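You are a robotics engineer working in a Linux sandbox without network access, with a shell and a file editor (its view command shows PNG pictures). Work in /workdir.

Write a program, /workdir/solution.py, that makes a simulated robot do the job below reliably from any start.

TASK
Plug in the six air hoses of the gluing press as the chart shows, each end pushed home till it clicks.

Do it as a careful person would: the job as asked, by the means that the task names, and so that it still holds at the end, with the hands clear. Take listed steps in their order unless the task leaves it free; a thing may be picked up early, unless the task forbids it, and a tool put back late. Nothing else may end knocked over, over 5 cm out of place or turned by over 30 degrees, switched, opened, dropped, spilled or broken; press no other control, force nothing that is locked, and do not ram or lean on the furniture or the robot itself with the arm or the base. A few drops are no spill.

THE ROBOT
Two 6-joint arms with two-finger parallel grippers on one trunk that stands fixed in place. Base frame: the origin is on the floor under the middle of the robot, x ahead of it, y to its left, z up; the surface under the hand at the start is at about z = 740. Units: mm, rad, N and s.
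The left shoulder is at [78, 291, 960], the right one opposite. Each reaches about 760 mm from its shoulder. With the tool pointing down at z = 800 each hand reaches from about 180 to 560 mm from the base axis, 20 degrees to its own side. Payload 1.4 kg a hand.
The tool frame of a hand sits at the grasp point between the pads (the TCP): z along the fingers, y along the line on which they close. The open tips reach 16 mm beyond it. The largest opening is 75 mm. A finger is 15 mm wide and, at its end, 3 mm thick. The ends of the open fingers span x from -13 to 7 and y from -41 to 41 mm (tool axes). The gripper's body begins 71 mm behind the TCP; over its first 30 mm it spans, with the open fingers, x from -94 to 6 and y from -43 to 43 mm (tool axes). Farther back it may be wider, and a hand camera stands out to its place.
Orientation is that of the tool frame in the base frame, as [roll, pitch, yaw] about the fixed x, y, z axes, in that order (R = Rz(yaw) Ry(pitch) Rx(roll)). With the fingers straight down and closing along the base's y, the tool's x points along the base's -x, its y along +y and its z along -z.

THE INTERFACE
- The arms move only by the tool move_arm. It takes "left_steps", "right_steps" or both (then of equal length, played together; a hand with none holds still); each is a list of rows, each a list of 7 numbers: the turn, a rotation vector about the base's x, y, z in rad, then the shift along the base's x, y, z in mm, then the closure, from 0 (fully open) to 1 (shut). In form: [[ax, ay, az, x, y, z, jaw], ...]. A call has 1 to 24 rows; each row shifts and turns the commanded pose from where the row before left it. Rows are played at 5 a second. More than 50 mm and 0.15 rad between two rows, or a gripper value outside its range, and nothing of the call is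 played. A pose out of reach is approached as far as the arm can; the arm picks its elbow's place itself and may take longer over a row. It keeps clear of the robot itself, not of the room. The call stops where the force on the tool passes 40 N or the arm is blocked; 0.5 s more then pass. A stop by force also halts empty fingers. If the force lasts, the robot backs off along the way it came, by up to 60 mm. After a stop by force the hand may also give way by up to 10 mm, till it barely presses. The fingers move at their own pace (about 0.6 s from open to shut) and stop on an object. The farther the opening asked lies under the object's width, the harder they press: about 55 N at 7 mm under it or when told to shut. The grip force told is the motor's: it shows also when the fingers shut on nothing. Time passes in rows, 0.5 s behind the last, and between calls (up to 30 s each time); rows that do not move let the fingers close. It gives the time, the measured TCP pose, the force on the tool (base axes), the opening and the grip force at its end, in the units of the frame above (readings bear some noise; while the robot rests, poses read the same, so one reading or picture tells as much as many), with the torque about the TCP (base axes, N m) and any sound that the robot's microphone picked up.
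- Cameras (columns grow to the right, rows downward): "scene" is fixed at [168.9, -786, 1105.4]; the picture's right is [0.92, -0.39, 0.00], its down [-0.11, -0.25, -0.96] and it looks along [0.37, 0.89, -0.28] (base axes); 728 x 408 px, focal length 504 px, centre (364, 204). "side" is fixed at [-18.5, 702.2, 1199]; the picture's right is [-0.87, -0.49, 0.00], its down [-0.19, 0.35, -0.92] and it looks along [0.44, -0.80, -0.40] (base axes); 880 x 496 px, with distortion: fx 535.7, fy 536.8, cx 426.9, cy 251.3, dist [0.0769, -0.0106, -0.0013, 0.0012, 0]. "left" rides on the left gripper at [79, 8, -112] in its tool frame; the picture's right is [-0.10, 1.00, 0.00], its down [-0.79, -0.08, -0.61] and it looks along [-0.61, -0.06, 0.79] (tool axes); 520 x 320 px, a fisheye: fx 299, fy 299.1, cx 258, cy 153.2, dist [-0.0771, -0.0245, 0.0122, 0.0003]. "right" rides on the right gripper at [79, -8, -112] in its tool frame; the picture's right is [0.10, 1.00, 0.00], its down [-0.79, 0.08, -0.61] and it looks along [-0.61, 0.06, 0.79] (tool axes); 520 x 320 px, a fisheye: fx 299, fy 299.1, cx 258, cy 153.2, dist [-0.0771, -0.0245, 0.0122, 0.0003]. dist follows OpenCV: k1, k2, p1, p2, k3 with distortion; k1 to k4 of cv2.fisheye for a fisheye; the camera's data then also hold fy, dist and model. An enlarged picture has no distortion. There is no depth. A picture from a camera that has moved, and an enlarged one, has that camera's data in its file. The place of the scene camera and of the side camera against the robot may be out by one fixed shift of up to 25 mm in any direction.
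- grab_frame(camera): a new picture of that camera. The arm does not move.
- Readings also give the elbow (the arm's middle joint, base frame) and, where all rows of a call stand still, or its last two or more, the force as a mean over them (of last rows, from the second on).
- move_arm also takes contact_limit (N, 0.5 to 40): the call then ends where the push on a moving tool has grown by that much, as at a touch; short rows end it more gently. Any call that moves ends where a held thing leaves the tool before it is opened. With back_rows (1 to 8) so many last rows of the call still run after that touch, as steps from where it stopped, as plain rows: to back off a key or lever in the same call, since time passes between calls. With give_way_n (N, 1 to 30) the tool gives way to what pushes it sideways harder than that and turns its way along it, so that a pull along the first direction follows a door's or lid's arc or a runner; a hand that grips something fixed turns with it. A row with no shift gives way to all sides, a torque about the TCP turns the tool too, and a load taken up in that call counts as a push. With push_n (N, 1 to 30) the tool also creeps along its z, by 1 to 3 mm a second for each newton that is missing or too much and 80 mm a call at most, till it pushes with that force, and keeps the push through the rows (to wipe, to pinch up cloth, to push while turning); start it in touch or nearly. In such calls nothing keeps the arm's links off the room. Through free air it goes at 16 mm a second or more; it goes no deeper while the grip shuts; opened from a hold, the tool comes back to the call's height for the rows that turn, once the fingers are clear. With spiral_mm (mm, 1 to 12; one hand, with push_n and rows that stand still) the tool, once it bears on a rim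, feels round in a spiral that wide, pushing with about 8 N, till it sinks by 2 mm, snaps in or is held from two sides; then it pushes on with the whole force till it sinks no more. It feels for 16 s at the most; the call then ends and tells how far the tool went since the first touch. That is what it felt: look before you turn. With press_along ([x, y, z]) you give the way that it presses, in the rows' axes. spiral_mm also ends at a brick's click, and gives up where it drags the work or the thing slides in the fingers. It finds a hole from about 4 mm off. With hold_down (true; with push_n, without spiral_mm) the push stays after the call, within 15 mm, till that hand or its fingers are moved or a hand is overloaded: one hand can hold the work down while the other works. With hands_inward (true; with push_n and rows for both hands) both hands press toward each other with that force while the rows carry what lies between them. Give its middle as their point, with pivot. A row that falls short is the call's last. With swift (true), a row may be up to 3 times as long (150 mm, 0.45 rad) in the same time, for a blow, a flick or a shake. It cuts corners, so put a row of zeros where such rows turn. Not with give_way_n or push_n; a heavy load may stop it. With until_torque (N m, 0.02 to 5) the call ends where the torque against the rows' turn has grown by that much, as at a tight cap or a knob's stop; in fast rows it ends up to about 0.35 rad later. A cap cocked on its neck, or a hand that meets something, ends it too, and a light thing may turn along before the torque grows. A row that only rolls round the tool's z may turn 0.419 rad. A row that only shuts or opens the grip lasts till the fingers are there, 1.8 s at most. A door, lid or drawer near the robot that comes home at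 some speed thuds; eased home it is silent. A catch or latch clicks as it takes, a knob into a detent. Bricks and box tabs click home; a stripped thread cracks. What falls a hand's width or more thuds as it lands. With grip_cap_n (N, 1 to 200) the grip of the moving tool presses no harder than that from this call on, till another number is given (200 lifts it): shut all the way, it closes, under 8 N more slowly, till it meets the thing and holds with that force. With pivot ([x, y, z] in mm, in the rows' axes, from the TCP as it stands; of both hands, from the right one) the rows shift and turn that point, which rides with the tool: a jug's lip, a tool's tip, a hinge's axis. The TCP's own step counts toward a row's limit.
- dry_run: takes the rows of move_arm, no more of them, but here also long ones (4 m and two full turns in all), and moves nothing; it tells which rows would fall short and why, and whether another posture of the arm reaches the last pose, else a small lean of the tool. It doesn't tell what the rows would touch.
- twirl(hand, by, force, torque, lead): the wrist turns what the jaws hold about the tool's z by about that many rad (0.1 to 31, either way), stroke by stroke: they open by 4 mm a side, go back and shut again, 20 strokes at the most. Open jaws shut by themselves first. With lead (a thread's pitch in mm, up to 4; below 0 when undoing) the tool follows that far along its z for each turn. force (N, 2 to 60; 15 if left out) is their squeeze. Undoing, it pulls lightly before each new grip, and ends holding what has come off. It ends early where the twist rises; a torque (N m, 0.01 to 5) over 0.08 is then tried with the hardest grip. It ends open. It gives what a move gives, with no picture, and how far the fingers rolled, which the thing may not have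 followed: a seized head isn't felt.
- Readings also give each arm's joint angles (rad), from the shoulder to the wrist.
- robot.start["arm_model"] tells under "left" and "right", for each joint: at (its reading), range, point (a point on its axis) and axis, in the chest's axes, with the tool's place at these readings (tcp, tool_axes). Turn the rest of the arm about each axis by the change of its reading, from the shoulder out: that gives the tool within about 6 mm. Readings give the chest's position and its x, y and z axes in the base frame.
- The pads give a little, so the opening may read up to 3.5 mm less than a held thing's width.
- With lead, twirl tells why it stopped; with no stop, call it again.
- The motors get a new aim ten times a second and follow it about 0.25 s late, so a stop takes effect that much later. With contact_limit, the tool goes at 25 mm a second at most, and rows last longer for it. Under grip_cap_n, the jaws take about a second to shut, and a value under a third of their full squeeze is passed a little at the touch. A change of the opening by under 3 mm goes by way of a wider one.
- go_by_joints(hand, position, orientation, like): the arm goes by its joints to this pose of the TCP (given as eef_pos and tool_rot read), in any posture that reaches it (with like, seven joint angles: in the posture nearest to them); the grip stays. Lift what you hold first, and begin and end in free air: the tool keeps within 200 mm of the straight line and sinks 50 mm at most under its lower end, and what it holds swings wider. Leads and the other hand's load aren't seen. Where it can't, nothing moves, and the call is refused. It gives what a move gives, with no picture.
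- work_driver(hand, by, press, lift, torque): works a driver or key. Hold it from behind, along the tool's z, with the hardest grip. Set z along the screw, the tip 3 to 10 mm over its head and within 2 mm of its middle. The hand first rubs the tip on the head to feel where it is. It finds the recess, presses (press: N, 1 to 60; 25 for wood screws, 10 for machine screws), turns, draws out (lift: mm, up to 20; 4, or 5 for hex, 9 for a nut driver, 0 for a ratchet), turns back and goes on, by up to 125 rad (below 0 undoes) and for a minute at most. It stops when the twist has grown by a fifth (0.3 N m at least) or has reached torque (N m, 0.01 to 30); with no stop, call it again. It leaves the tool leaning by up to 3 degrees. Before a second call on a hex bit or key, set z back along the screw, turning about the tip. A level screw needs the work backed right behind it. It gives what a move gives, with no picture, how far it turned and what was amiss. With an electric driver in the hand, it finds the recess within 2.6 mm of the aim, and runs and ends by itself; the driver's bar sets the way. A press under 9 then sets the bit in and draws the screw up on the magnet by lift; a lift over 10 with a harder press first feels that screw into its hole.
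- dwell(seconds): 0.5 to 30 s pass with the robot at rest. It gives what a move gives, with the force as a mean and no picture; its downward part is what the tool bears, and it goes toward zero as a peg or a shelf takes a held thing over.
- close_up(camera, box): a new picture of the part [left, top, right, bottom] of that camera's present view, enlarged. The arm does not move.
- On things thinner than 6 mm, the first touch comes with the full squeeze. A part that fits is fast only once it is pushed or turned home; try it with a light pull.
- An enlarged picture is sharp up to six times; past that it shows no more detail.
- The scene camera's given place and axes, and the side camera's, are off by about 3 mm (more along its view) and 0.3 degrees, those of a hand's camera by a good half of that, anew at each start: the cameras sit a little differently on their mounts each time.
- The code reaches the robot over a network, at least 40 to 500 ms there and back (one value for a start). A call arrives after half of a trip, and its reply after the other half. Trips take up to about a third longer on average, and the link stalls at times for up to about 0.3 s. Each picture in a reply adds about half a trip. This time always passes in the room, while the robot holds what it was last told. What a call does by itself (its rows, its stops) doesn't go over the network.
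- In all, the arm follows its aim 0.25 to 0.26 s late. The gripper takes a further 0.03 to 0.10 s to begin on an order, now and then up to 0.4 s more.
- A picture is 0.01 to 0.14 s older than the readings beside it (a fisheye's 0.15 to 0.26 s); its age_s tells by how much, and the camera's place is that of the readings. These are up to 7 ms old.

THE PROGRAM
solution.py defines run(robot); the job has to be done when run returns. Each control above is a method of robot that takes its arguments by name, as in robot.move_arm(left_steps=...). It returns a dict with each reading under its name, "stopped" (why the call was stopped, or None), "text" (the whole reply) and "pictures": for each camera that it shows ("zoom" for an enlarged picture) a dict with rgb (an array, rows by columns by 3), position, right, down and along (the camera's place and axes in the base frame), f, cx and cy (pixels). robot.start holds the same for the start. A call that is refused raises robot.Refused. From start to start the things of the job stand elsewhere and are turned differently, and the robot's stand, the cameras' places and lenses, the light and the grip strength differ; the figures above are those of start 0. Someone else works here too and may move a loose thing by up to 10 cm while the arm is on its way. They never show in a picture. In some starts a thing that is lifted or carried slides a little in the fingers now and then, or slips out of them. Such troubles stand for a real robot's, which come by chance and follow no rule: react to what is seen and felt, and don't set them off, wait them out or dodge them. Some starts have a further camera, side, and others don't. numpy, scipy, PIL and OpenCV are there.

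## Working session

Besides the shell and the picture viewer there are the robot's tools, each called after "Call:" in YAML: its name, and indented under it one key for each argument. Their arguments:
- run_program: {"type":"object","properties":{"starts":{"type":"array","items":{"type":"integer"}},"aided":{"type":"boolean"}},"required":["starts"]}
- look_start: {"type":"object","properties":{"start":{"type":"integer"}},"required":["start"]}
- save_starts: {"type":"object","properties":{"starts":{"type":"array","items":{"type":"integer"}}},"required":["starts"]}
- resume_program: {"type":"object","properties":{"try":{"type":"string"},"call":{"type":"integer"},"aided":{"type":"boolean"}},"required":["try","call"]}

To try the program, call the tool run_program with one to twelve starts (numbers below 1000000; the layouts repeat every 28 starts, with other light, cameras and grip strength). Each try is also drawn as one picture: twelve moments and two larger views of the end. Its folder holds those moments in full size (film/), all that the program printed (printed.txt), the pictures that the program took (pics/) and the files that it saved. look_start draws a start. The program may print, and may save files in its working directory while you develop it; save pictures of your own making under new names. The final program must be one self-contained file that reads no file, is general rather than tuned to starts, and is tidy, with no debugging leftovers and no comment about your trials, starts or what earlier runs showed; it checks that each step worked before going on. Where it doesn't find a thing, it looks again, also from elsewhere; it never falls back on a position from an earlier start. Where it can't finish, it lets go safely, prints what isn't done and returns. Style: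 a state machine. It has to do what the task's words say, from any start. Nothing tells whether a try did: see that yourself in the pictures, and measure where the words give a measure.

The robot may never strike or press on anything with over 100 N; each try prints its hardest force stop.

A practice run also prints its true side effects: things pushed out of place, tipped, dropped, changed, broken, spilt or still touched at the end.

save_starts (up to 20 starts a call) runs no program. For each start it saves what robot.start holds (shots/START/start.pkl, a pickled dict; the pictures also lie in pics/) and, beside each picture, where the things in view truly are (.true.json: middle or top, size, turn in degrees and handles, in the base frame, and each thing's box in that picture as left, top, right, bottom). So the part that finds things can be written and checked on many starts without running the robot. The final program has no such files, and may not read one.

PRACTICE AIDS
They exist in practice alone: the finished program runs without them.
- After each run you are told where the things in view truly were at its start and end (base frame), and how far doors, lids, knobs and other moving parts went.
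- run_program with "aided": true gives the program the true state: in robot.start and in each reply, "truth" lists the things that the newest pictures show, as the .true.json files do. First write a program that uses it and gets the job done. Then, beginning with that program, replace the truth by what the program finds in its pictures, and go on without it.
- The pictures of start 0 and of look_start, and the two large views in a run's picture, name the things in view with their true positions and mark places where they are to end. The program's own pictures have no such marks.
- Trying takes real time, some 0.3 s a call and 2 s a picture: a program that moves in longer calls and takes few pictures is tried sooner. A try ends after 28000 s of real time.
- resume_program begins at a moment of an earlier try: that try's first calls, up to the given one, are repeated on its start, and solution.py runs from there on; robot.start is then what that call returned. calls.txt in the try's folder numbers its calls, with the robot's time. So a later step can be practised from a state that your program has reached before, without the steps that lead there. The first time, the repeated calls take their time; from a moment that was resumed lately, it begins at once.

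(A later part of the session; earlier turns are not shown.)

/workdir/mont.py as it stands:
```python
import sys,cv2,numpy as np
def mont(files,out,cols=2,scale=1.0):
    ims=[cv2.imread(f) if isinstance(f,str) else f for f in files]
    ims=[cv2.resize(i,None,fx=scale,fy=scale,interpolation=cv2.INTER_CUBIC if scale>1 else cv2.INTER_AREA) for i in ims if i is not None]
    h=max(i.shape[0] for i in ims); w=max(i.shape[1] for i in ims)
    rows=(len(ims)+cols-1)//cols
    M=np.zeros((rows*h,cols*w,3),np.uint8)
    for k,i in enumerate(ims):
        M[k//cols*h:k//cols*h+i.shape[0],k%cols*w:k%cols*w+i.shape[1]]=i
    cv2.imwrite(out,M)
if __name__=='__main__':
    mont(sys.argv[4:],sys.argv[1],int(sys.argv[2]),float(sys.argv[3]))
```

```bash
cd /workdir
cat > core.py <<'E'
import cv2
import numpy as np
from scipy.optimize import least_squares
from scipy.spatial.transform import Rotation

# The press in its own frame: x = 0 on the port face, y to the left, z = 0 on the bench.
BENCH_Z = 740.0
PORT_Z = 30.0
PORTS = {"left clamp open": 295.0, "left clamp shut": 255.0, "regulator out": 172.0,
         "valve 1": 95.0, "valve 2": 57.0, "valve 3": 19.0,
         "valve 4": -19.0, "valve 5": -57.0, "valve 6": -95.0,
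         "vacuum in": -172.0, "right clamp open": -255.0, "right clamp shut": -295.0}
PORT_Y = np.array(list(PORTS.values()))
LABELS = ([(y, 48.0, 15.1, 5.6) for y in PORT_Y]
          + [(y, 65.0, half, 6.1) for y, half in ((275, 42.1), (172, 28.1), (0, 114.1), (-172, 28.1), (-275, 42.1))])
X, Y, Z = np.eye(3)


def turn(vector):
    return Rotation.from_rotvec(vector).as_matrix()


def turn_of(matrix):
    return Rotation.from_matrix(matrix).as_rotvec()


def pose(rotation=np.eye(3), position=np.zeros(3)):
    out = np.eye(4)
    out[:3, :3], out[:3, 3] = rotation, position
    return out


def apply(frame, points):
    return np.asarray(points, float) @ frame[:3, :3].T + frame[:3, 3]


def nudge(frame, step):
    """Turns a frame about its own origin and shifts it, both in the outer axes."""
    return pose(turn(step[:3]) @ frame[:3, :3], frame[:3, 3] + step[3:])


def step_to(frame, goal):
    return np.r_[turn_of(goal[:3, :3] @ frame[:3, :3].T), goal[:3, 3] - frame[:3, 3]]


def unit(vector):
    return vector / np.maximum(np.linalg.norm(vector, axis=-1, keepdims=True), 1e-9)


def tool_axes(heading, lean):
    """The tool facing `heading`, its fingers leaning forward from straight down by `lean`."""
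    return turn(heading * Z) @ turn(-lean * Y) @ np.diag([-1.0, 1.0, -1.0])


inv = np.linalg.inv


class Picture:
    """A camera picture with its lens; `frame` is the camera's pose in the press frame."""

    def __init__(self, data):
        self.rgb = np.asarray(data["rgb"]).astype(np.float32)
        self.focal = np.array([data["f"], data.get("fy", data["f"])], float)
        self.centre = np.array([data["cx"], data["cy"]], float)
        self.fisheye = np.array(data["dist"], float) if data.get("model") == "fisheye" else None
        u, _, vt = np.linalg.svd(np.array([data["right"], data["down"], data["along"]], float).T)
        self.told = pose(u @ vt, data["position"])
        self.frame = self.told

    def pixels(self, points, frame=None):
        frame = self.frame if frame is None else frame
        v = (np.asarray(points, float) - frame[:3, 3]) @ frame[:3, :3]
        if self.fisheye is None:
            return v[..., :2] / np.maximum(v[..., 2:], 1e-3) * self.focal + self.centre
        r = np.maximum(np.hypot(v[..., 0], v[..., 1]), 1e-9)
        angle = np.arctan2(r, v[..., 2])
        bent = angle * np.polyval(np.r_[self.fisheye[::-1], 1.0], np.minimum(angle, 1.2) ** 2)
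        return v[..., :2] * (bent / r)[..., None] * self.focal + self.centre

    def inside(self, uv, margin=2):
        height, width = self.rgb.shape[:2]
        return ((uv >= margin) & (uv <= [width - 1 - margin, height - 1 - margin])).all(-1)

    def sample(self, layer, points, frame=None):
        """Values of an image layer at a 2-D array of 3-D points."""
        return cv2.remap(layer, self.pixels(points, frame).astype(np.float32), None, cv2.INTER_LINEAR)


class Chain:
    """The joints of one arm."""
    USED = [0, 1, 3, 4, 5, 6]

    def __init__(self, model, chest):
        self.rest = np.array(model["at"], float)[self.USED]
        self.limits = np.array(model["range"], float)[self.USED]
        self.points = np.array(model["point"], float)[self.USED] + chest
        self.axes = unit(np.array(model["axis"], float)[self.USED])
        u, _, vt = np.linalg.svd(np.array(model["tool_axes"], float).T)
        self.tool = pose(u @ vt, np.array(model["tcp"], float) + chest)

    def forward(self, angles):
        """The tool's pose, and how it turns and shifts with each joint."""
        frame, axes, points = np.eye(4), [], []
        for rotation, axis, point in zip(turn(self.axes * (angles - self.rest)[:, None]), self.axes, self.points):
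            axes.append(frame[:3, :3] @ axis)
            points.append(apply(frame, point))
            frame = frame @ pose(rotation, point - rotation @ point)
        frame = frame @ self.tool
        return frame, np.c_[axes, np.cross(axes, frame[:3, 3] - points)].T

    def solve(self, goal, angles):
        """Joint angles for a pose, and whether they reach it with room to spare."""
        weight = np.array([1, 1, 1, 1 / 300, 1 / 300, 1 / 300])
        low, high = self.limits[:, 0] + [.05, .05, .3, .05, .05, .05], self.limits[:, 1] - .05
        for _ in range(40):
            frame, jacobian = self.forward(angles)
            miss, jacobian = step_to(frame, goal) * weight, jacobian * weight[:, None]
            if np.linalg.norm(miss) < 1e-3:
                return angles, True
            step = jacobian.T @ np.linalg.solve(jacobian @ jacobian.T + 1e-3 * np.eye(6), miss)
            angles = np.clip(angles + step * min(1, 0.4 / np.abs(step).max()), low, high)
        return angles, False


def label_edges():
    """Points along the labels' borders, with outward normals."""
    points, normals = [], []
    for y, z, half_width, half_height in LABELS:
        for side in (1, -1):
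            for t in np.arange(3 - half_width, half_width - 2.5, 3.0):
                points.append((0, y + t, z + side * half_height))
                normals.append(side * Z)
            for t in (-3, 0, 3):
                points.append((0, y + side * half_width, z + t))
                normals.append(side * Y)
    return np.array(points), np.array(normals)


EDGE_POINTS, EDGE_NORMALS = label_edges()


def port_marks(picture):
    """Places on the port face that look like a port with its label, and how strongly."""
    ys, zs = np.arange(-380.0, 381), np.arange(-30.0, 111)
    face = picture.sample(picture.rgb, np.stack(np.broadcast_arrays(0.0, ys, zs[:, None]), -1))
    blue = np.clip((face[..., 2] - face[..., :2].max(2)) / (face.mean(2) + 10), -0.1, 0.5)
    pale = np.log(cv2.morphologyEx(face.min(2), cv2.MORPH_CLOSE, np.ones((4, 4))) + 25)
    dz, dy = np.mgrid[-28:29, -20:21]

    def contrast(layer, inner, *outer):
        def mean(mask):
            return cv2.filter2D(layer, -1, (mask / mask.sum()).astype(np.float32))
        return np.min([mean(inner) - mean(mask) for mask in outer], axis=0)

    radius = np.hypot(dy, dz)
    ring = contrast(blue, np.abs(radius - 8.7) < 1.3, radius < 5.5, np.abs(radius - 13) < 1.3)
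    across, up = np.abs(dy), np.abs(dz - 18)
    label = contrast(pale, (across <= 14) & (up <= 4), (across <= 13) & (dz >= 25) & (dz <= 27),
                     (across <= 13) & (dz >= 9) & (dz <= 11), (np.abs(dy - 18) <= 1) & (up <= 4),
                     (np.abs(dy + 18) <= 1) & (up <= 4))
    score = np.clip(ring / 0.15, 0, 1.5) + np.clip(label / 0.2, 0, 1.5)
    score = cv2.GaussianBlur(score + 0.2 * (ring + label), None, 1.0)
    rows, columns = np.nonzero((score == cv2.dilate(score, np.ones((15, 15)))) & (score > 0.45))
    order = np.argsort(-score[rows, columns])[:20]
    rows, columns = rows[order], columns[order]
    return np.c_[np.zeros(len(rows)), ys[columns], zs[rows]], score[rows, columns]


def match_ports(picture, spread):
    """The camera pose that puts the most marks on ports, near the expected pose."""
    marks, strength = port_marks(picture)
    ports = np.c_[np.zeros(12), PORT_Y, np.full(12, PORT_Z)]
    seen, expected = picture.pixels(marks), picture.pixels(ports)
    slope = np.stack([(picture.pixels(ports, nudge(picture.frame, step)) - expected) / step.sum()
                      for step in np.diag([1e-3] * 3 + [0.1] * 3)], -1)
    noise = 1.2 * np.linalg.norm(picture.pixels(ports + Z) - expected, axis=1) + 0.7
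    best = (0.0, [])
    for first in np.ndindex(min(len(marks), 8), 12):
        step, cover, pairs, total = np.zeros(6), spread, [], 0.0
        free = np.ones((len(marks), 12), bool) & picture.inside(expected, -40)
        while True:
            miss = seen[:, None] - expected - slope @ step
            width = slope @ cover @ slope.transpose(0, 2, 1) + noise[:, None, None] ** 2 * np.eye(2)
            distance = np.where(free, np.einsum("mpi,pij,mpj->mp", miss, inv(width), miss), np.inf)
            mark, port = np.unravel_index((distance - 4 * strength[:, None]).argmin(), free.shape) if pairs else first
            if distance[mark, port] > 12:
                break
            gain = cover @ slope[port].T @ inv(width[port])
            step, cover = step + gain @ miss[mark, port], cover - gain @ slope[port] @ cover
            total += 1 + strength[mark] - distance[mark, port] / 10
            pairs.append((mark, port))
            free[mark], free[:, port] = False, False
        if total > best[0]:
            best = (total, pairs)
    if not best[1]:
        return picture.frame, 0
    mark, port = np.array(best[1]).T
    prior = np.linalg.cholesky(inv(spread)).T
    fit = least_squares(lambda s: np.r_[((picture.pixels(ports[port], nudge(picture.frame, s)) - seen[mark])
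                                         / noise[port, None]).ravel(), prior @ s],
                        np.zeros(6), x_scale=[.01] * 3 + [1] * 3, loss="soft_l1")
    return nudge(picture.frame, fit.x), len(mark)


def find_label_edges(picture, frame, reach):
    """For the label border points that show: the point, its pixel, and the border's normal there."""
    along = np.cross(X, EDGE_NORMALS)
    offsets = np.arange(-reach - 1, reach + 1.01, 0.25)
    line = EDGE_POINTS[:, None] + offsets[:, None] * EDGE_NORMALS[:, None]
    pale = picture.rgb.min(2)
    profile = np.mean([picture.sample(pale, line + t * along[:, None], frame) for t in (-1, 0, 1)], axis=0)
    drop = profile[:, :-4] - profile[:, 4:]
    k, i = np.clip(drop.argmax(1), 1, drop.shape[1] - 2), np.arange(len(drop))
    before, peak, after = drop[i, k - 1], drop[i, k], drop[i, k + 1]
    shift = offsets[k + 2] + 0.125 * (before - after) / np.minimum(before - 2 * peak + after, -1e-3)
    found = EDGE_POINTS + shift[:, None] * EDGE_NORMALS
    pixel = picture.pixels(found, frame)
    tangent = unit(picture.pixels(found + along, frame) - pixel)
    normal = np.c_[tangent[:, 1], -tangent[:, 0]]
    scale = np.abs(((picture.pixels(found + EDGE_NORMALS, frame) - pixel) * normal).sum(1))
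    good = ((peak >= np.maximum(before, after)) & (peak > 0.07 * profile[i, k]) & (profile[i, k] > 55)
            & (profile.min(1) > 10) & (scale > 0.6) & picture.inside(pixel, 4))
    return EDGE_POINTS[good], pixel[good], normal[good], 0.3 + 0.1 * scale[good]


def sight_press(picture, spread):
    """The camera's pose from the press's labels: (step from the expected pose, its covariance), or None."""
    prior = np.linalg.cholesky(inv(spread)).T
    frame, matched = match_ports(picture, spread)
    if not matched:
        return None
    step = step_to(picture.frame, frame)
    for reach in (2.5, 1.5, 1.0):
        points, pixel, normal, noise = find_label_edges(picture, nudge(picture.frame, step), reach)
        if len(points) < 25:
            return None

        def misses(s):
            return ((picture.pixels(points, nudge(picture.frame, s)) - pixel) * normal).sum(1) / noise

        fit = least_squares(lambda s: np.r_[misses(s), 3 * prior @ s], step, x_scale=[.01] * 3 + [1] * 3, loss="cauchy")
        step = fit.x
    close = np.abs(misses(step)) < 1.2
    picture.support = int(close.sum()), matched
    if close.sum() < 25 or close.mean() < 0.55:
        return None
    slope = np.stack([(misses(step + d) - misses(step)) / d.sum() for d in np.diag([1e-4] * 3 + [0.01] * 3)], -1)[close]
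    return step, inv(slope.T @ slope / 9 + 1e-3 * inv(spread))
E
cat > t_loc.py <<'E'
from core import *
import pickle,time
np.set_printoptions(precision=2,suppress=True,linewidth=200)
for run in ('005_start0','005_start17','005_start23'):
    L=pickle.load(open(f'runs/{run}/log.pkl','rb'))['log']
    for l in L:
        if l['cam'] not in('left','right'): continue
        p=Picture(l['pic']); p.frame=pose(position=[-520,0,-740])@p.told
        sp=np.diag([.04,.05,.04,15,20,6])**2
        t=time.time(); p.support=None; r=sight_press(p,sp)
        if run!='005_start17': print(run[4:],l['cam'],np.array(l['state'][l['cam']+'_eef_pos']).round(),None if r is None else (np.degrees(r[0][:3]),r[0][3:]),p.support,round(time.time()-t,2))
E
python3 t_loc.py | sed 's/array//g'
```

```text
start0 left [377. 250. 859.] (([-0.98,  2.14, -0.3 ]), ([-10.23,  16.71,  -0.17])) (225, 10) 0.13
start0 left [378.  98. 860.] (([0.24, 1.71, 0.35]), ([-13.96,  14.07,  -1.16])) (289, 10) 0.13
start0 left [379.   0. 860.] (([0.72, 1.22, 0.37]), ([-13.96,  14.56,  -4.02])) (386, 10) 0.12
start0 left [467.  -2. 803.] (([0.55, 1.89, 0.26]), ([-13.87,  14.05,  -2.89])) (353, 10) 0.12
start0 left [470.  80. 800.] (([0.33, 2.54, 0.4 ]), ([-13.11,  13.95,  -0.82])) (365, 10) 0.12
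start0 left [469. 162. 798.] (([-0.07,  2.45,  0.47]), ([-13.68,  13.36,  -0.45])) (319, 9) 0.12
start0 left [468. 243. 799.] (([-0.56,  2.43,  0.3 ]), ([-13.5 ,  12.32,  -0.42])) (256, 7) 0.12
start0 left [418. 240. 789.] (([-0.54,  2.43, -0.09]), ([-13.77,  12.66,  -0.53])) (99, 6) 0.12
start0 left [420. 140. 792.] (([0.1 , 2.45, 0.46]), ([-12.5 ,  13.18,   1.05])) (261, 7) 0.12
start0 left [422.  42. 791.] (([0.55, 2.45, 0.59]), ([-12.33,  16.34,  -0.16])) (269, 7) 0.11
start0 left [420.  40. 792.] (([0.56, 2.36, 0.45]), ([-11.77,  14.66,  -0.12])) (244, 6) 0.11
start0 left [349. 153. 801.] (([0.26, 2.02, 0.48]), ([-14.  ,  12.52,  -0.5 ])) (217, 8) 0.12
start0 left [472.  83. 803.] (([0.28, 2.04, 0.21]), ([-13.99,  13.48,  -1.76])) (380, 10) 0.12
start0 left [469.  82. 799.] (([0.29, 2.99, 0.33]), ([-12.85,  14.86,  -0.4 ])) (389, 10) 0.12
start0 left [470.  82. 802.] (([0.29, 2.35, 0.13]), ([-13.88,  13.34,  -0.62])) (378, 10) 0.12
start0 left [332. 151. 899.] (([0.18, 1.17, 0.46]), ([-14.45,  13.85,  -1.38])) (107, 7) 0.12
start0 right [ 377. -249.  861.] (([-1.29,  0.83,  0.38]), ([-18.  ,   9.67,  -6.06])) (270, 10) 0.13
start0 right [380. -99. 861.] (([-2.44,  1.51,  0.53]), ([-12.85,   6.24,  -1.27])) (303, 11) 0.13
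start0 right [378.   0. 861.] (([-2.87,  0.87,  0.64]), ([-11.8 ,   3.92,  -3.54])) (372, 10) 0.12
start0 right [468.  -1. 799.] (([-2.81,  1.99,  0.37]), ([-12.06,   4.38,  -1.62])) (352, 10) 0.12
start0 right [469. -81. 798.] (([-2.51,  2.23,  0.25]), ([-12.54,   4.67,  -1.68])) (392, 9) 0.12
start0 right [ 469. -162.  798.] (([-1.96,  2.46,  0.22]), ([-13.01,   6.51,  -0.76])) (341, 8) 0.12
start0 right [ 468. -241.  798.] (([-1.32,  2.76,  0.29]), ([-13.33,   8.01,  -0.19])) (290, 7) 0.12
start0 right [ 419. -242.  788.] (([-1.27,  2.21,  0.61]), ([-12.91,   7.94,  -1.41])) (122, 5) 0.12
start0 right [ 420. -140.  791.] (([-2.28,  2.64,  0.43]), ([-12.21,   6.4 ,   0.31])) (241, 6) 0.12
start0 right [419. -41. 791.] (([-2.7 ,  1.93,  0.03]), ([-10.7 ,   2.74,   0.32])) (268, 6) 0.12
start0 right [420. -40. 791.] (([-2.82,  2.39,  0.41]), ([-9.89,  3.21, -0.35])) (242, 8) 0.12
start0 right [ 350. -151.  800.] (([-2.42,  2.13,  0.85]), ([-12.89,   0.93,  -0.18])) (201, 9) 0.12
start0 right [470. -81. 801.] (([-2.49,  2.01,  0.46]), ([-13.09,   5.82,  -1.23])) (400, 10) 0.12
start0 right [468. -81. 798.] (([-2.57,  2.24,  0.09]), ([-12.33,   3.98,  -2.58])) (411, 9) 0.12
start0 right [470. -81. 802.] (([-2.48,  2.17,  0.46]), ([-12.84,   5.61,  -0.69])) (405, 10) 0.12
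start0 right [ 329. -152.  901.] (([-1.47,  1.37,  1.15]), ([-8.94,  4.31,  0.1 ])) (110, 6) 0.12
start23 left [378. 249. 859.] (([0.6 , 0.65, 0.65]), ([-11.61,  10.33,  -8.92])) (179, 9) 0.12
start23 left [380.  99. 860.] (([ 1.92, -0.53,  1.19]), ([-12.4 ,  11.07, -11.15])) (236, 10) 0.12
start23 left [380.  -2. 860.] (([ 2.31, -1.37,  1.24]), ([-11.72,  12.24, -13.63])) (267, 11) 0.12
start23 left [469.  -0. 801.] (([1.99, 1.15, 1.17]), ([-7.2 , 12.85, -3.67])) (311, 10) 0.11
start23 left [468.  81. 798.] (([1.75, 1.57, 1.38]), ([-8.25, 11.83, -3.14])) (300, 10) 0.11
start23 left [468. 161. 798.] (([1.28, 1.41, 1.4 ]), ([-9.66, 10.03, -3.91])) (238, 9) 0.11
start23 left [468. 240. 798.] (([0.63, 2.38, 1.05]), ([-8.89,  8.76, -1.77])) (201, 7) 0.11
start23 left [418. 240. 790.] (([0.64, 2.66, 1.1 ]), ([-9.24,  7.95, -1.03])) (94, 3) 0.1
start23 left [419. 139. 791.] (([1.6 , 1.41, 1.06]), ([-7.18, 12.64, -2.65])) (220, 6) 0.11
start23 left [420.  42. 791.] (([1.98, 2.17, 1.76]), ([-8.23, 11.51,  0.26])) (235, 7) 0.11
start23 left [420.  39. 792.] (([2.08, 1.95, 1.04]), ([-3.48, 15.64, -0.04])) (234, 6) 0.11
start23 left [349. 151. 799.] (([1.71, 1.95, 1.8 ]), ([-7.66,  8.29, -0.77])) (159, 8) 0.11
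start23 left [471.  80. 801.] (([1.68, 1.66, 1.22]), ([-8.33, 11.03, -2.06])) (323, 10) 0.11
start23 left [469.  80. 799.] (([1.54, 1.  , 1.35]), ([-8.88, 12.68, -5.92])) (316, 10) 0.11
start23 left [470.  80. 802.] (([1.69, 1.94, 1.26]), ([-8.02, 11.32, -1.27])) (325, 10) 0.11
start23 left [330. 151. 900.] (([ 1.52, -0.97,  0.15]), ([-15.7 ,  15.  , -11.72])) (94, 6) 0.11
start23 right [ 379. -250.  860.] (([-1.78,  1.38,  2.44]), ([-14.56,   2.04,  -6.18])) (224, 10) 0.12
start23 right [381. -99. 860.] (([-3.61,  0.61,  1.38]), ([-14.81,   4.1 ,  -6.18])) (294, 11) 0.11
start23 right [380.   1. 860.] (([-4.05,  0.51,  1.49]), ([-12.32,   2.43,  -5.42])) (368, 10) 0.12
start23 right [470.   0. 800.] (([-4.  ,  1.77,  1.3 ]), ([-12.22,   2.92,  -2.25])) (364, 10) 0.11
start23 right [470. -82. 798.] (([-3.7 ,  1.74,  1.  ]), ([-12.39,   3.06,  -3.79])) (382, 9) 0.11
start23 right [ 469. -162.  798.] (([-3.13,  2.36,  1.03]), ([-12.51,   5.01,  -2.31])) (339, 8) 0.11
start23 right [ 469. -241.  800.] (([-2.46,  2.4 ,  1.07]), ([-13.08,   6.99,  -2.83])) (289, 7) 0.11
start23 right [ 420. -241.  790.] (([-2.34,  2.57,  1.51]), ([-10.2 ,   7.02,  -1.13])) (130, 3) 0.1
start23 right [ 420. -140.  792.] (([-3.41,  2.77,  1.5 ]), ([-12.32,   3.87,  -1.  ])) (226, 6) 0.11
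start23 right [420. -41. 791.] (([-3.92,  1.49,  0.87]), ([-9.27,  1.5 , -1.03])) (277, 6) 0.11
start23 right [420. -40. 791.] (([-3.96,  2.43,  1.48]), ([-11.06,   0.76,  -1.33])) (245, 8) 0.11
start23 right [ 350. -151.  800.] (([-3.7 ,  2.54,  0.91]), ([-9.57,  1.4 , -0.32])) (209, 9) 0.11
start23 right [471. -82. 801.] (([-3.69,  2.03,  1.25]), ([-12.67,   4.47,  -1.86])) (398, 10) 0.11
start23 right [468. -80. 798.] (([-3.81,  2.94,  0.77]), ([-11.19,   2.05,  -1.21])) (409, 9) 0.11
start23 right [471. -81. 802.] (([-3.67,  1.91,  1.3 ]), ([-12.74,   4.66,  -2.2 ])) (397, 10) 0.12
start23 right [ 331. -151.  899.] (([-2.1 ,  0.96,  3.  ]), ([-11.91,  -1.24,  -3.72])) (108, 5) 0.12
```

```bash
cd /workdir; cat > t_col.py <<'E'
from core import *
import pickle,json
from mont import mont
np.set_printoptions(precision=2,suppress=True,linewidth=200)
tiles={}
for s in range(32):
    d=pickle.load(open(f'shots/{s}/start.pkl','rb'))
    for h in('left','right'):
        p=Picture(d['pictures'][h]); T=json.load(open(f'shots/{s}/pics/000_{h}.true.json'))['things']
        for t in T:
            if 'plug' not in t['name']: continue
            b=t['box']; u,v=(b[0]+b[2])//2,(b[1]+b[3])//2
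            if not(100<u<420 and 20<v<125): continue
            tile=p.rgb[v-16:v+16,u-16:u+16]
            tiles.setdefault(t['name'].split()[0],[]).append(tile)
ims=[]
for c,ts in tiles.items():
    for t in ts[::max(1,len(ts)//14)][:14]+[np.zeros((32,32,3),np.float32)]*max(0,14-len(ts)):
        ims.append(t[:,:,::-1].astype(np.uint8).copy())
mont(ims,'tmp/a.png',14,3)
import matplotlib
E
python3 t_col.py; python3 -c "import torch" ; python3 -c "import sklearn"; python3 -c "import mujoco"; pip list 2>/dev/null | head -30
```

```text
Traceback (most recent call last):
  File "/workdir/t_col.py", line 12, in <module>
    b=t['box']; u,v=(b[0]+b[2])//2,(b[1]+b[3])//2
      ~^^^^^^^
KeyError: 'box'
Traceback (most recent call last):
  File "<string>", line 1, in <module>
    import torch
ModuleNotFoundError: No module named 'torch'
Traceback (most recent call last):
  File "<string>", line 1, in <module>
    import sklearn
ModuleNotFoundError: No module named 'sklearn'
```

View /workdir/tmp/a.png

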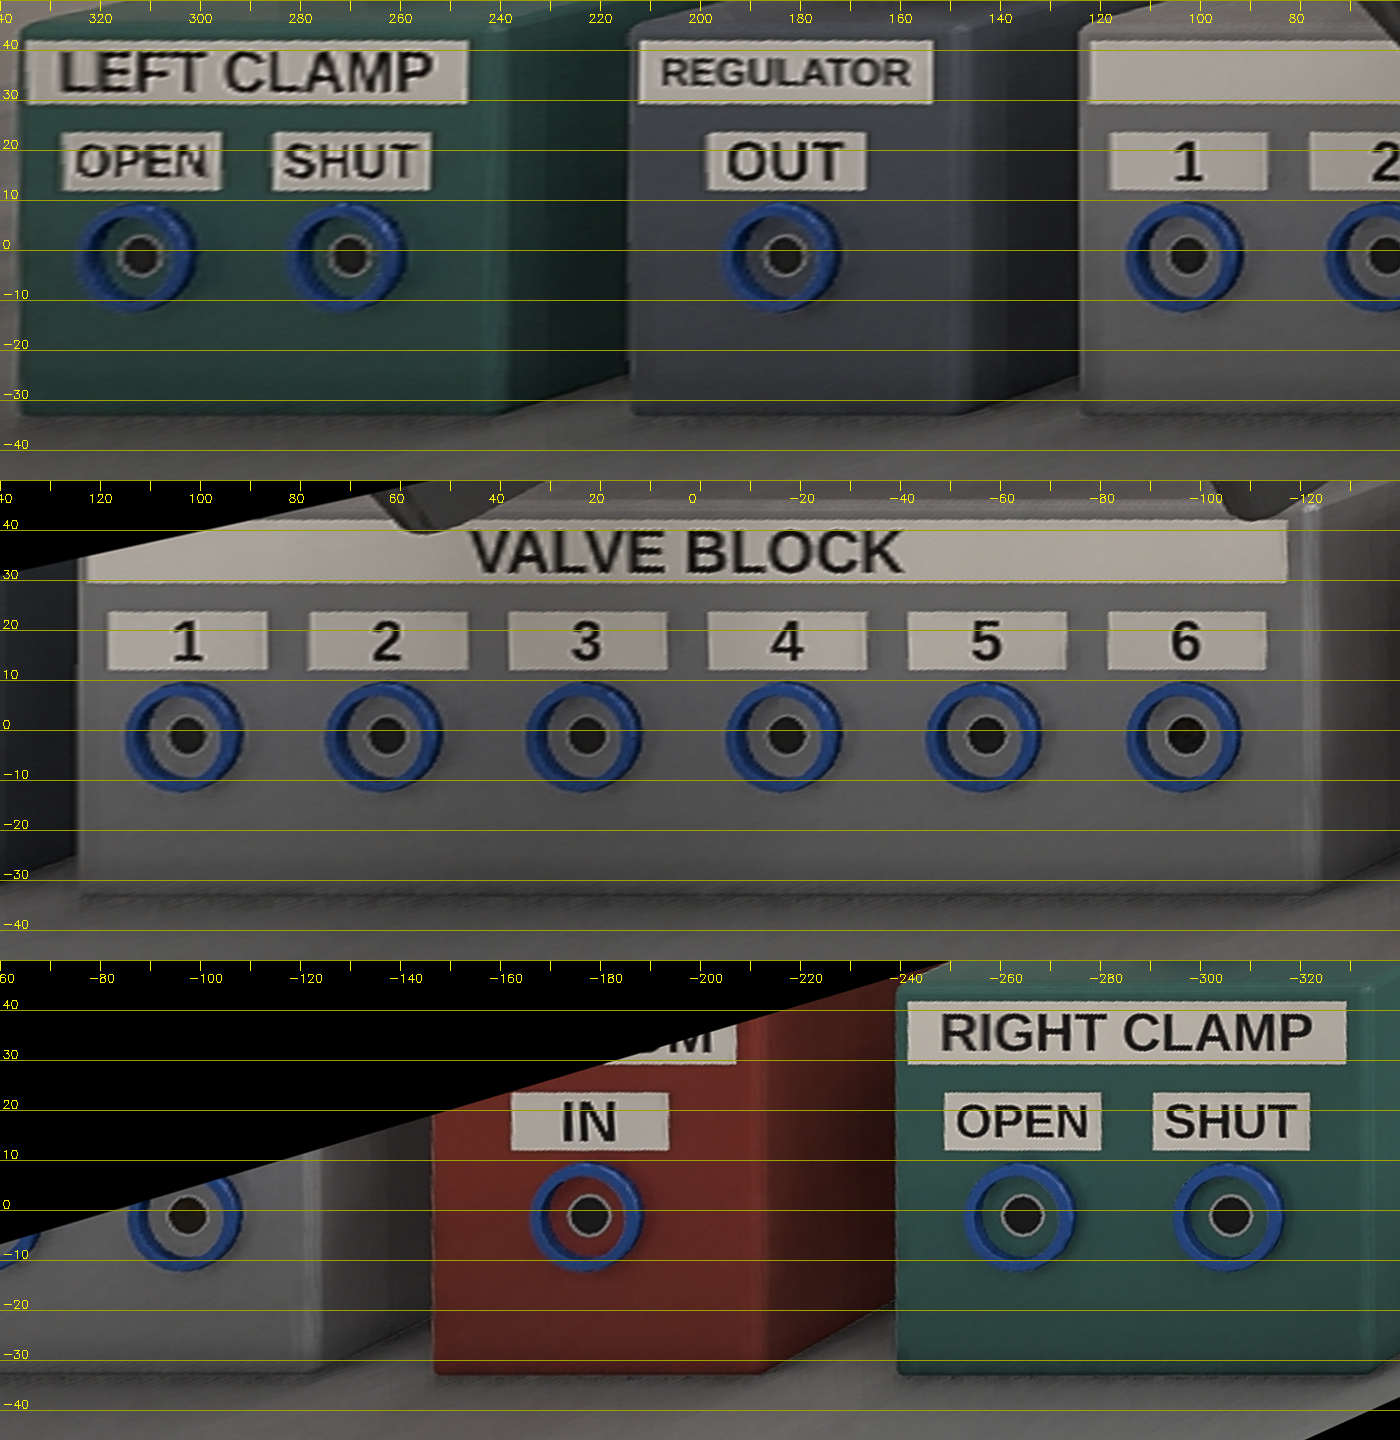

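```bash
cd /workdir; cat > arm.py <<'E'
from core import *
import pickle
np.set_printoptions(precision=2,suppress=True,linewidth=200)
LOG=open('log.txt','w')
def note(*a): print(*a,file=LOG,flush=True)
def deg(s): return np.r_[np.degrees(s[:3]),s[3:]]
SHOTS=[]

class Survey:
    """A Kalman filter for the press's place and for the errors of the arms' joint readings."""
    SLOTS = {"left": slice(3, 9), "right": slice(9, 15)}
    WOBBLE = np.diag([.005, .007, .005, 1.2, 1.2, 1.2]) ** 2

    def __init__(self):
        droop = [0, .003, .006, .024, 0, 0]
        self.mean = np.r_[525.0, 0.0, 0.0, droop, droop]
        self.cover = np.diag(np.r_[20, 22, .03, 2 * [.015, .01, .012, .025, .03, .045]]) ** 2

    def press(self, mean=None):
        mean = self.mean if mean is None else mean
        return pose(turn(mean[2] * Z), [mean[0], mean[1], BENCH_Z])

    def tool(self, hand, angles, mean=None):
        mean = self.mean if mean is None else mean
        return inv(self.press(mean)) @ hand.chain.forward(angles + mean[self.SLOTS[hand.name]])[0]

    def locate(self, hand, picture):
        """Gives the picture its true camera pose, and learns from it."""
        def camera(mean):
            return self.tool(hand, hand.angles, mean) @ hand.slack @ hand.mount

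        picture.frame = camera(self.mean)
        slope = np.stack([step_to(picture.frame, camera(self.mean + d)) / 1e-4 for d in 1e-4 * np.eye(15)], -1)
        spread = slope @ self.cover @ slope.T + self.WOBBLE
        sighting = sight_press(picture, 2 * spread)
        if sighting is None:
            return False
        step, noise = sighting
        about_ports = np.r_[Y, np.cross(Y, picture.frame[:3, 3] - [0, 0, 50])]
        weight = inv(spread + noise + 0.015 ** 2 * np.outer(about_ports, about_ports))
        gain = self.cover @ slope.T @ weight
        self.mean, self.cover = self.mean + gain @ step, self.cover - gain @ slope @ self.cover
        picture.frame = nudge(picture.frame, spread @ weight @ step)
        note(' sight',hand.name,deg(step),deg(spread@weight@step),picture.support)
        return True


class Hand:
    def __init__(self, robot, name, survey):
        self.robot, self.name, self.survey = robot, name, survey
        start = robot.start
        self.chain = Chain(start["arm_model"][name], np.array(start["chest position"], float))
        self.jaw, self.offset = 0.0, np.eye(4)
        self.take(start)
        self.mount = inv(self.told) @ Picture(start["pictures"][name]).told
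        self.lens = Picture(start["pictures"][name])

    def take(self, reply):
        name = self.name
        self.reply = reply
        self.told = pose(Rotation.from_euler("xyz", reply[name + "_tool_rot"]).as_matrix(), reply[name + "_eef_pos"])
        self.angles = np.array(reply[name + "_joint angles"], float)[Chain.USED]
        self.slack = inv(self.chain.forward(self.angles)[0]) @ self.told
        self.gap = reply[name + "_finger_gap"]
        self.force = np.array(reply[name + "_wrist_force"], float)

    @property
    def tool(self):
        return self.survey.tool(self, self.angles) @ self.slack @ self.offset

    def reading_for(self, goal):
        errors = self.survey.mean[Survey.SLOTS[self.name]]
        goal = self.survey.press() @ goal @ inv(self.slack @ self.offset)
        angles, _ = self.chain.solve(goal, self.angles + errors)
        return self.chain.forward(angles - errors)[0] @ inv(self.chain.forward(angles)[0]) @ goal @ self.slack

    def rows(self, rows, **options):
        for first in range(0, len(rows), 24):
            part = [[float(v) for v in row] for row in rows[first:first + 24]]
            before=self.tool
            self.take(self.robot.move_arm(**{self.name + "_steps": part}, **options))
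            r=self.reply
            note('move',self.name,r['time_s'],len(part),'asked',deg(np.sum(part,0)[:6]),'went',deg(step_to(before,self.tool)),'at',self.tool[:3,3],'F',self.force,'gap',self.gap,r[self.name+'_grasp_force'],r['stopped'],[l for l in r['text'].split('\n') if not l.startswith(('left_','right_','chest','time_s','left joints','right joints'))],options)
            if self.reply["stopped"]:
                break
        return self.reply

    def go(self, *goals, pace=35.0, **options):
        rows, at = [], self.told
        for goal in map(self.reading_for, goals):
            step, at = step_to(at, goal), goal
            count = int(max(np.linalg.norm(step[:3]) / 0.13, np.linalg.norm(step[3:]) / pace)) + 1
            rows += [np.r_[step / count, self.jaw]] * count
        return self.rows(rows, **options)

    def shift(self, vector, count=1, still=0, **options):
        step = np.r_[0, 0, 0, self.survey.press()[:3, :3] @ vector / count, self.jaw]
        return self.rows([step] * count + [np.r_[np.zeros(6), self.jaw]] * still, **options)

    def grip(self, gap, **options):
        self.jaw = float(np.clip(1 - gap / 75, 0, 1))
        return self.rows([np.r_[np.zeros(6), self.jaw]], **options)

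    def look(self, tag=''):
        data=self.robot.grab_frame(camera=self.name)
        picture = Picture(data["pictures"][self.name])
        picture.sighted = self.survey.locate(self, picture)
        if picture.sighted:
            self.offset = inv(self.survey.tool(self, self.angles) @ self.slack) @ picture.frame @ inv(self.mount)
        picture.frame = self.tool @ self.mount
        self.truth=data.get('truth')
        SHOTS.append(dict(tag=tag,hand=self.name,pic=data['pictures'][self.name],frame=picture.frame,tool=self.tool,gap=self.gap,truth=self.truth,press=self.survey.press(),sighted=picture.sighted))
        return picture

    def zoom(self, point, half, tag=''):
        centre = self.lens.pixels(point, self.tool @ self.mount)
        centre = np.clip(centre, half, np.array(self.lens.rgb.shape[1::-1]) - half)
        data=self.robot.close_up(camera=self.name, box=[int(v) for v in np.r_[centre - half, centre + half]])
        picture = Picture(data["pictures"]["zoom"])
        picture.frame = self.tool @ self.mount
        self.truth=data.get('truth')
        SHOTS.append(dict(tag=tag,hand=self.name,pic=data['pictures']['zoom'],frame=picture.frame,tool=self.tool,gap=self.gap,truth=self.truth,press=self.survey.press()))
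        return picture
def save(): pickle.dump(SHOTS,open('shots.pkl','wb'))
def scene(robot,survey,P,half=40,cam='scene'):
    p=Picture(robot.start['pictures'][cam]); u,v=p.pixels(apply(survey.press(),P)); H,W=p.rgb.shape[:2]; hv=half*H/W
    u=np.clip(u,half,W-half); v=np.clip(v,hv,H-hv)
    robot.close_up(camera=cam,box=[int(u-half),int(v-hv),int(u+half),int(v+hv)])
def true_plugs(truth,survey,colour):
    out=[]
    for t in truth:
        if t['name']==colour+' hose plug':
            h=np.radians(t['yaw']+90)-survey.mean[2]
            out.append((apply(inv(survey.press()),t['centre']),h,t['tilt']))
    return out
E
cat > solution.py <<'E'
import sys; sys.path.insert(0,'/workdir')
from arm import *
def run(robot):
    sv=Survey(); L=Hand(robot,'left',sv); R=Hand(robot,'right',sv)
    R.go(pose(tool_axes(0,.3),[-250,-400,230]))
    lean=np.radians(25)
    for P,le in (([-150,100,130],.3),([-60,60,70],lean),([-100,220,70],lean)):
        L.go(pose(tool_axes(0,le),P)); L.look()
    note(sv.mean[:3],np.degrees(sv.mean[3:9]))
    c,h,_=min(true_plugs(L.truth,sv,'blue'),key=lambda t:t[0][1])
    note(c,h)
    d=turn(h*Z)@X
    A=tool_axes(h,lean); g=c-14*d; g[2]=17.5
    L.jaw=1-32/75
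    L.go(pose(A,g+25*Z)); L.go(pose(A,g+25*Z)); L.look('hover'); L.zoom(c,50,'hover')
    L.go(pose(A,g+6*Z)); L.go(pose(A,g+6*Z)); L.look('low')
    L.shift(-14*Z,7,contact_limit=4)
    L.look('touch'); L.zoom(c,45,'touch'); scene(robot,sv,c)
    L.grip(0)
    L.look('shut'); L.zoom(c,45,'shut'); note(true_plugs(L.truth,sv,'blue'))
    L.shift(25*Z-10*X,2)
    L.look('lift'); L.zoom(c+25*Z-10*X,35,'lift'); note(true_plugs(L.truth,sv,'blue')); scene(robot,sv,c+25*Z)
    A=tool_axes(0,lean); g=np.array([-42,172,30+10.5])
    L.go(pose(A,g));L.go(pose(A,g)); L.look('front'); L.zoom([-20,172,30],35,'front');note(true_plugs(L.truth,sv,'blue')); scene(robot,sv,[-20,172,30])
    for k in range(3): L.shift(1*Y)
    for k in range(5): L.shift(-1*Y)
    for k in range(4): L.shift(1*Z)
    for k in range(5): L.shift(-1*Z)
    save()
E
```

```text
(no output)
```

Call:
run_program:
  starts: [23]
  aided: true

```text
start 23: the program ran to its end; ended at 48 s after 47 calls; force stops 0; side effects: blue hose b is still touched; picture: runs/006_start23/film.png
truly, at the start (base frame, mm): yellow air hose middle [274.0, 159.0, 744.0]; yellow hose plug middle [390.0, 226.0, 747.0], turned -71.0 degrees; yellow hose plug middle [401.0, 172.0, 747.0], turned -70.0 degrees; blue air hose middle [339.0, 146.0, 747.0]; blue hose plug middle [470.0, 170.0, 747.0], turned -97.0 degrees; blue hose plug middle [459.0, 116.0, 747.0], turned -98.0 degrees; green air hose middle [345.0, 111.0, 743.0]; green hose plug middle [464.0, 59.0, 747.0], turned -124.0 degrees; green hose plug middle [434.0, 14.0, 747.0], turned -123.0 degrees; black air hose middle [300.0, -65.0, 743.0]; black hose plug middle [427.0, -37.0, 747.0], turned -90.0 degrees; black hose plug middle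 [428.0, -91.0, 747.0], turned -90.0 degrees; red air hose middle [277.0, -244.0, 745.0]; red hose plug middle [385.0, -169.0, 747.0], turned -65.0 degrees; red hose plug middle [402.0, -219.0, 747.0], turned -65.0 degrees; white air hose middle [337.0, -274.0, 743.0]
truly, at the end (base frame, mm): yellow air hose middle [275.0, 160.0, 744.0]; yellow hose plug middle [390.0, 226.0, 747.0], turned -71.0 degrees; yellow hose plug middle [403.0, 173.0, 747.0], turned -71.0 degrees; blue air hose middle [358.0, 165.0, 754.0]; blue hose plug middle [470.0, 170.0, 747.0], turned -100.0 degrees; blue hose plug middle [494.0, 162.0, 772.0], turned -90.0 degrees; green air hose middle [347.0, 112.0, 743.0]; green hose plug middle [464.0, 59.0, 747.0], turned -124.0 degrees; green hose plug middle [434.0, 14.0, 747.0], turned -123.0 degrees; black air hose middle [300.0, -65.0, 743.0]; black hose plug middle [427.0, -37.0, 747.0], turned -90.0 degrees; black hose plug middle [428.0, -91.0, 747.0], turned -90.0 degrees; red air hose middle [277.0, -244.0, 745.0]; red hose plug middle [385.0, -169.0, 747.0], turned -65.0 degrees; red hose plug middle [402.0, -219.0, 747.0], turned -65.0 degrees; white air hose middle [337.0, -274.0, 743.0]
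```

```bash
cd /workdir; r=$(ls -d runs/* | tail -1); sed 's/ \+/ /g; s/array//g; s/np.float64//g' $r/log.txt | cut -c1-330; python3 - <<E
import glob,cv2
from mont import mont
fs=sorted(glob.glob('$r/pics/*zoom.png'))
mont([cv2.resize(cv2.imread(f),None,fx=s,fy=s) for f in fs for s in [520/cv2.imread(f).shape[1]]],'tmp/a.png',3,1)
E
```

```text
move right 2.3 8 asked [ -1.38 -18.72 -0.18 -21.86 -263.85 -29.22] went [ 0.27 -18.4 -0.33 -23.19 -257.3 -31.16] at [-250.85 -399.96 230.05] F [-0.3 1.1 -0.3] gap 74.9 0.0 None [] {}
move left 4.2 5 asked [ -1.08 -18.37 0.35 79.5 -49.81 -128.86] went [ -1.17 -18.36 -0.03 77.7 -48.79 -130.17] at [-151.09 99.91 130.97] F [-0.1 1.3 2.1] gap 75.1 0.1 None [] {}
 sight left [ 0.9 -2.61 1.31 -4.16 9.19 -13.18] [ 0.93 -0.52 1.33 1.59 9.06 -3.72] (221, 11)
move left 6.6 4 asked [ -0.71 -7.41 -1.12 88.5 -53.92 -56.85] went [ -0.57 -7.2 -0.96 89.42 -53.6 -59.3 ] at [-59.2 59.25 68.86] F [-2.9 2.1 -0.1] gap 75.1 0.0 None [] {}
 sight left [-0.04 0.2 -0.02 0.33 -1.18 1.77] [-0.05 0.01 -0.03 0.04 -1.12 1.2 ] (364, 10)
move left 9.1 5 asked [ 0.52 -0.88 -0.28 -37.7 164.41 -0.65] went [ 0.46 -0.14 -0.18 -40.96 162.95 -1.91] at [-100.23 220.91 68.34] F [ 1.8 -0.9 -1.4] gap 75.1 0.0 None [] {}
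 sight left [-0.25 0.21 -0.23 1.23 -0.34 -0.45] [-0.22 0.37 -0.12 1.15 -0.79 0.27] (222, 8)
[522.49 -8.13 0. ] [-0.07 0.27 0.61 1.58 1.17 1.22]
[-62.98 124.4 7. ] -0.1437852541431105
move left 11.2 3 asked [ -0.39 -0.36 -8.19 21.83 -95.32 -24.73] went [ -0.96 -0.98 -8.44 24.01 -95.57 -23.23] at [-75.54 124.25 44.27] F [-1.9 1.7 0.3] gap 32.4 0.0 None [] {}
move left 12.2 1 asked [ 0.71 0.47 0.27 -1.25 2.11 -1.91] went [ 0.76 0.16 0.11 -0.81 2.05 -0.98] at [-76.35 126.31 43.29] F [-0.8 1.3 1.1] gap 32.4 0.1 None [] {}
 sight left [-0.04 -0.23 -0.11 -0.08 -1.54 -0.25] [-0.05 -0.07 -0.14 0.12 -1.36 0.28] (325, 11)
move left 14.4 1 asked [ -0.06 0.46 0.2 -0.5 1.16 -20.83] went [ 0.26 0.65 0.31 -1.53 2.76 -20.88] at [-77.65 127.93 23.28] F [ 0.1 -0.6 0.9] gap 32.4 0.1 None [] {}
move left 15.5 1 asked [-0.32 -0.19 -0.11 0.8 -1.53 0.28] went [-0.27 -0.01 -0.06 0.49 -0.7 -0.24] at [-77.16 127.24 23.04] F [ 1.1 -1.1 -0.5] gap 32.4 0.0 None [] {}
 sight left [ 0.07 -0.12 -0.11 -0.22 -1.79 -0.36] [ 0.06 0.02 -0.18 -0.05 -1.42 0.09] (275, 9)
move left 18.3 7 asked [ 0. 0. 0. 0. 0. -14.] went [-0.02 -0.11 -0. -0.38 -0.16 -7.67] at [-77.78 126.57 15.1 ] F [ 0.1 -1.2 2.6] gap 32.4 0.0 stopped in row 7 (left hand): the force on the tool changed by as much as was asked; the commanded pose now lies on the row's line, as far along as the tool got ["stopped in row 7 (left h
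 sight left [-0.01 -0.12 -0.15 0.29 -0.72 0.06] [-0.01 -0.05 -0.16 0.33 -0.67 0.3 ] (268, 8)
move left 21.3 1 asked [0. 0. 0. 0. 0. 0.] went [-0.1 0.01 -0.05 0.01 -0.2 0.2 ] at [-77.32 126.66 15.7 ] F [-0.3 -0.6 0. ] gap 14.5 52.4 None [] {}
 sight left [ 0.04 -0.06 -0.13 0.19 -0.64 0.06] [ 0.04 -0.03 -0.14 0.2 -0.61 0.17] (296, 9)
[(([-51.26, 177.06, 7. ]), (-0.1280991473017043), 90), (([-62.57, 124.13, 7. ]), (-0.1455524398216476), 90)]
move left 23.7 2 asked [ 0. 0. 0. -10. -0.06 25. ] went [-0.1 -0.06 -0.22 -8.63 -0.26 23.93] at [-86. 126.38 39.55] F [ 2.5 -0.4 -1. ] gap 14.5 52.5 None [] {}
 sight left [ 0.03 -0.43 0.11 -0.45 0.12 -2.23] [ 0.03 0.09 0.1 0.06 0.17 -0.4 ] (334, 10)
[(([-51.26, 177.09, 7. ]), (-0.12814067577672245), 90), (([-71.57, 125.21, 30. ]), (-0.14559396829666574), 90)]
move left 26.7 2 asked [ 0.06 -0.21 8.32 44.76 46.06 1.9 ] went [ 0.22 -0.1 8.29 42.6 43.88 3.42] at [-43.54 171.38 42.22] F [-3.9 1.8 0.5] gap 14.5 52.3 None [] {}
move left 27.8 1 asked [-0.12 -0.14 0.02 1.56 0.66 -1.68] went [ 0.1 0. 0.11 1.36 1.06 -1.58] at [-42.18 172.45 40.63] F [-1.6 1.1 0.9] gap 14.5 52.2 None [] {}
 sight left [-0.21 0.06 -0.22 -0.4 0.08 0.58] [-0.19 0.03 -0.16 -0.45 -0.19 0.5 ] (316, 9)
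[(([-51.07, 177.02, 7. ]), (-0.1452317459671282), 90), (([-27.12, 168.89, 33. ]), (-0.00560540580758185), 90)]
move left 30.5 1 asked [ 0. 0. 0. -0.01 1. 0. ] went [ 0. -0. 0.11 0.49 0.78 -0.11] at [-42.14 172.11 41.49] F [-2.1 -0.9 0.4] gap 14.5 51.6 None [] {}
move left 31.6 1 asked [ 0. 0. 0. -0.01 1. 0. ] went [-0. 0. 0.11 0.19 1.06 0. ] at [-41.95 173.17 41.49] F [-1.6 0.7 0. ] gap 14.5 52.0 None [] {}
move left 32.6 1 asked [ 0. 0. 0. -0.01 1. 0. ] went [ 0. -0. 0.11 -0. 0.78 -0.09] at [-41.95 173.95 41.4 ] F [ 1.8 -0.8 -0.8] gap 14.5 52.4 None [] {}
move left 33.7 1 asked [ 0. 0. 0. 0.01 -1. 0. ] went [-0.2 0.29 -0.03 -2.13 1.01 -1.64] at [-44.08 174.95 39.75] F [ 0.4 -0.2 0. ] gap 14.5 52.1 None [] {}
move left 34.8 1 asked [ 0. 0. 0. 0.01 -1. 0. ] went [ 0.01 -0.12 -0.06 0.29 -1.25 -0.01] at [-43.79 173.7 39.74] F [-1.5 0.9 0.2] gap 14.5 52.0 None [] {}
move left 35.8 1 asked [ 0. 0. 0. 0.01 -1. 0. ] went [-0. 0. 0. -0.01 -0.01 0. ] at [-43.8 173.7 39.74] F [-1.5 0.1 0.2] gap 14.5 52.2 None [] {}
move left 36.9 1 asked [ 0. 0. 0. 0.01 -1. 0. ] went [-0.11 -0.06 -0.05 0.73 -1.52 0.37] at [-43.07 172.18 40.11] F [-2.4 0.9 0.6] gap 14.5 52.4 None [] {}
move left 38.0 1 asked [ 0. 0. 0. 0.01 -1. 0. ] went [ 0.01 -0.01 -0.12 -0.18 -1.24 0.1 ] at [-43.25 170.94 40.21] F [-1. 0.5 -0.2] gap 14.5 52.2 None [] {}
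move left 39.0 1 asked [0. 0. 0. 0. 0. 1.] went [-0.11 0. -0.05 0.33 -0.03 0.38] at [-42.92 170.91 40.59] F [-0.6 0.2 0.4] gap 14.5 51.9 None [] {}
move left 40.1 1 asked [0. 0. 0. 0. 0. 1.] went [ 0.06 -0.12 0.14 0.59 -0.58 0.57] at [-42.34 170.33 41.16] F [-0.5 0.9 -0.3] gap 14.5 52.2 None [] {}
move left 41.2 1 asked [0. 0. 0. 0. 0. 1.] went [ 0. -0.11 -0. 0.91 -0.01 1.29] at [-41.43 170.33 42.45] F [-1.5 0.1 -1.5] gap 14.5 51.9 None [] {}
move left 42.2 1 asked [0. 0. 0. 0. 0. 1.] went [-0. 0.11 0. -0.27 0.28 0.31] at [-41.7 170.6 42.76] F [ 0.7 0.1 -0.7] gap 14.5 51.8 None [] {}
move left 43.3 1 asked [ 0. 0. 0. 0. 0. -1.] went [-0. -0. 0. -0.13 -0.39 -0.19] at [-41.83 170.21 42.57] F [-1.6 0.9 0.2] gap 14.5 52.3 None [] {}
move left 44.3 1 asked [ 0. 0. 0. 0. 0. -1.] went [-0.05 0.06 -0.02 -0.6 0.62 -0.58] at [-42.43 170.83 41.99] F [ 1.8 0.3 -0.9] gap 14.5 51.8 None [] {}
move left 45.4 1 asked [ 0. 0. 0. 0. 0. -1.] went [-0. -0. 0. -0.1 -0.21 -0.38] at [-42.53 170.62 41.61] F [-1.2 -0.3 -0.4] gap 14.5 51.6 None [] {}
move left 46.4 1 asked [ 0. 0. 0. 0. 0. -1.] went [-0. 0. -0. -0.09 0. -0.1 ] at [-42.62 170.62 41.5 ] F [-0.9 0.6 0.1] gap 14.5 52.1 None [] {}
move left 47.5 1 asked [ 0. 0. 0. 0. 0. -1.] went [ 0. -0. -0. 0.48 0.02 -1.51] at [-42.15 170.65 40. ] F [0.1 0.4 0.6] gap 14.5 51.9 None [] {}
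```

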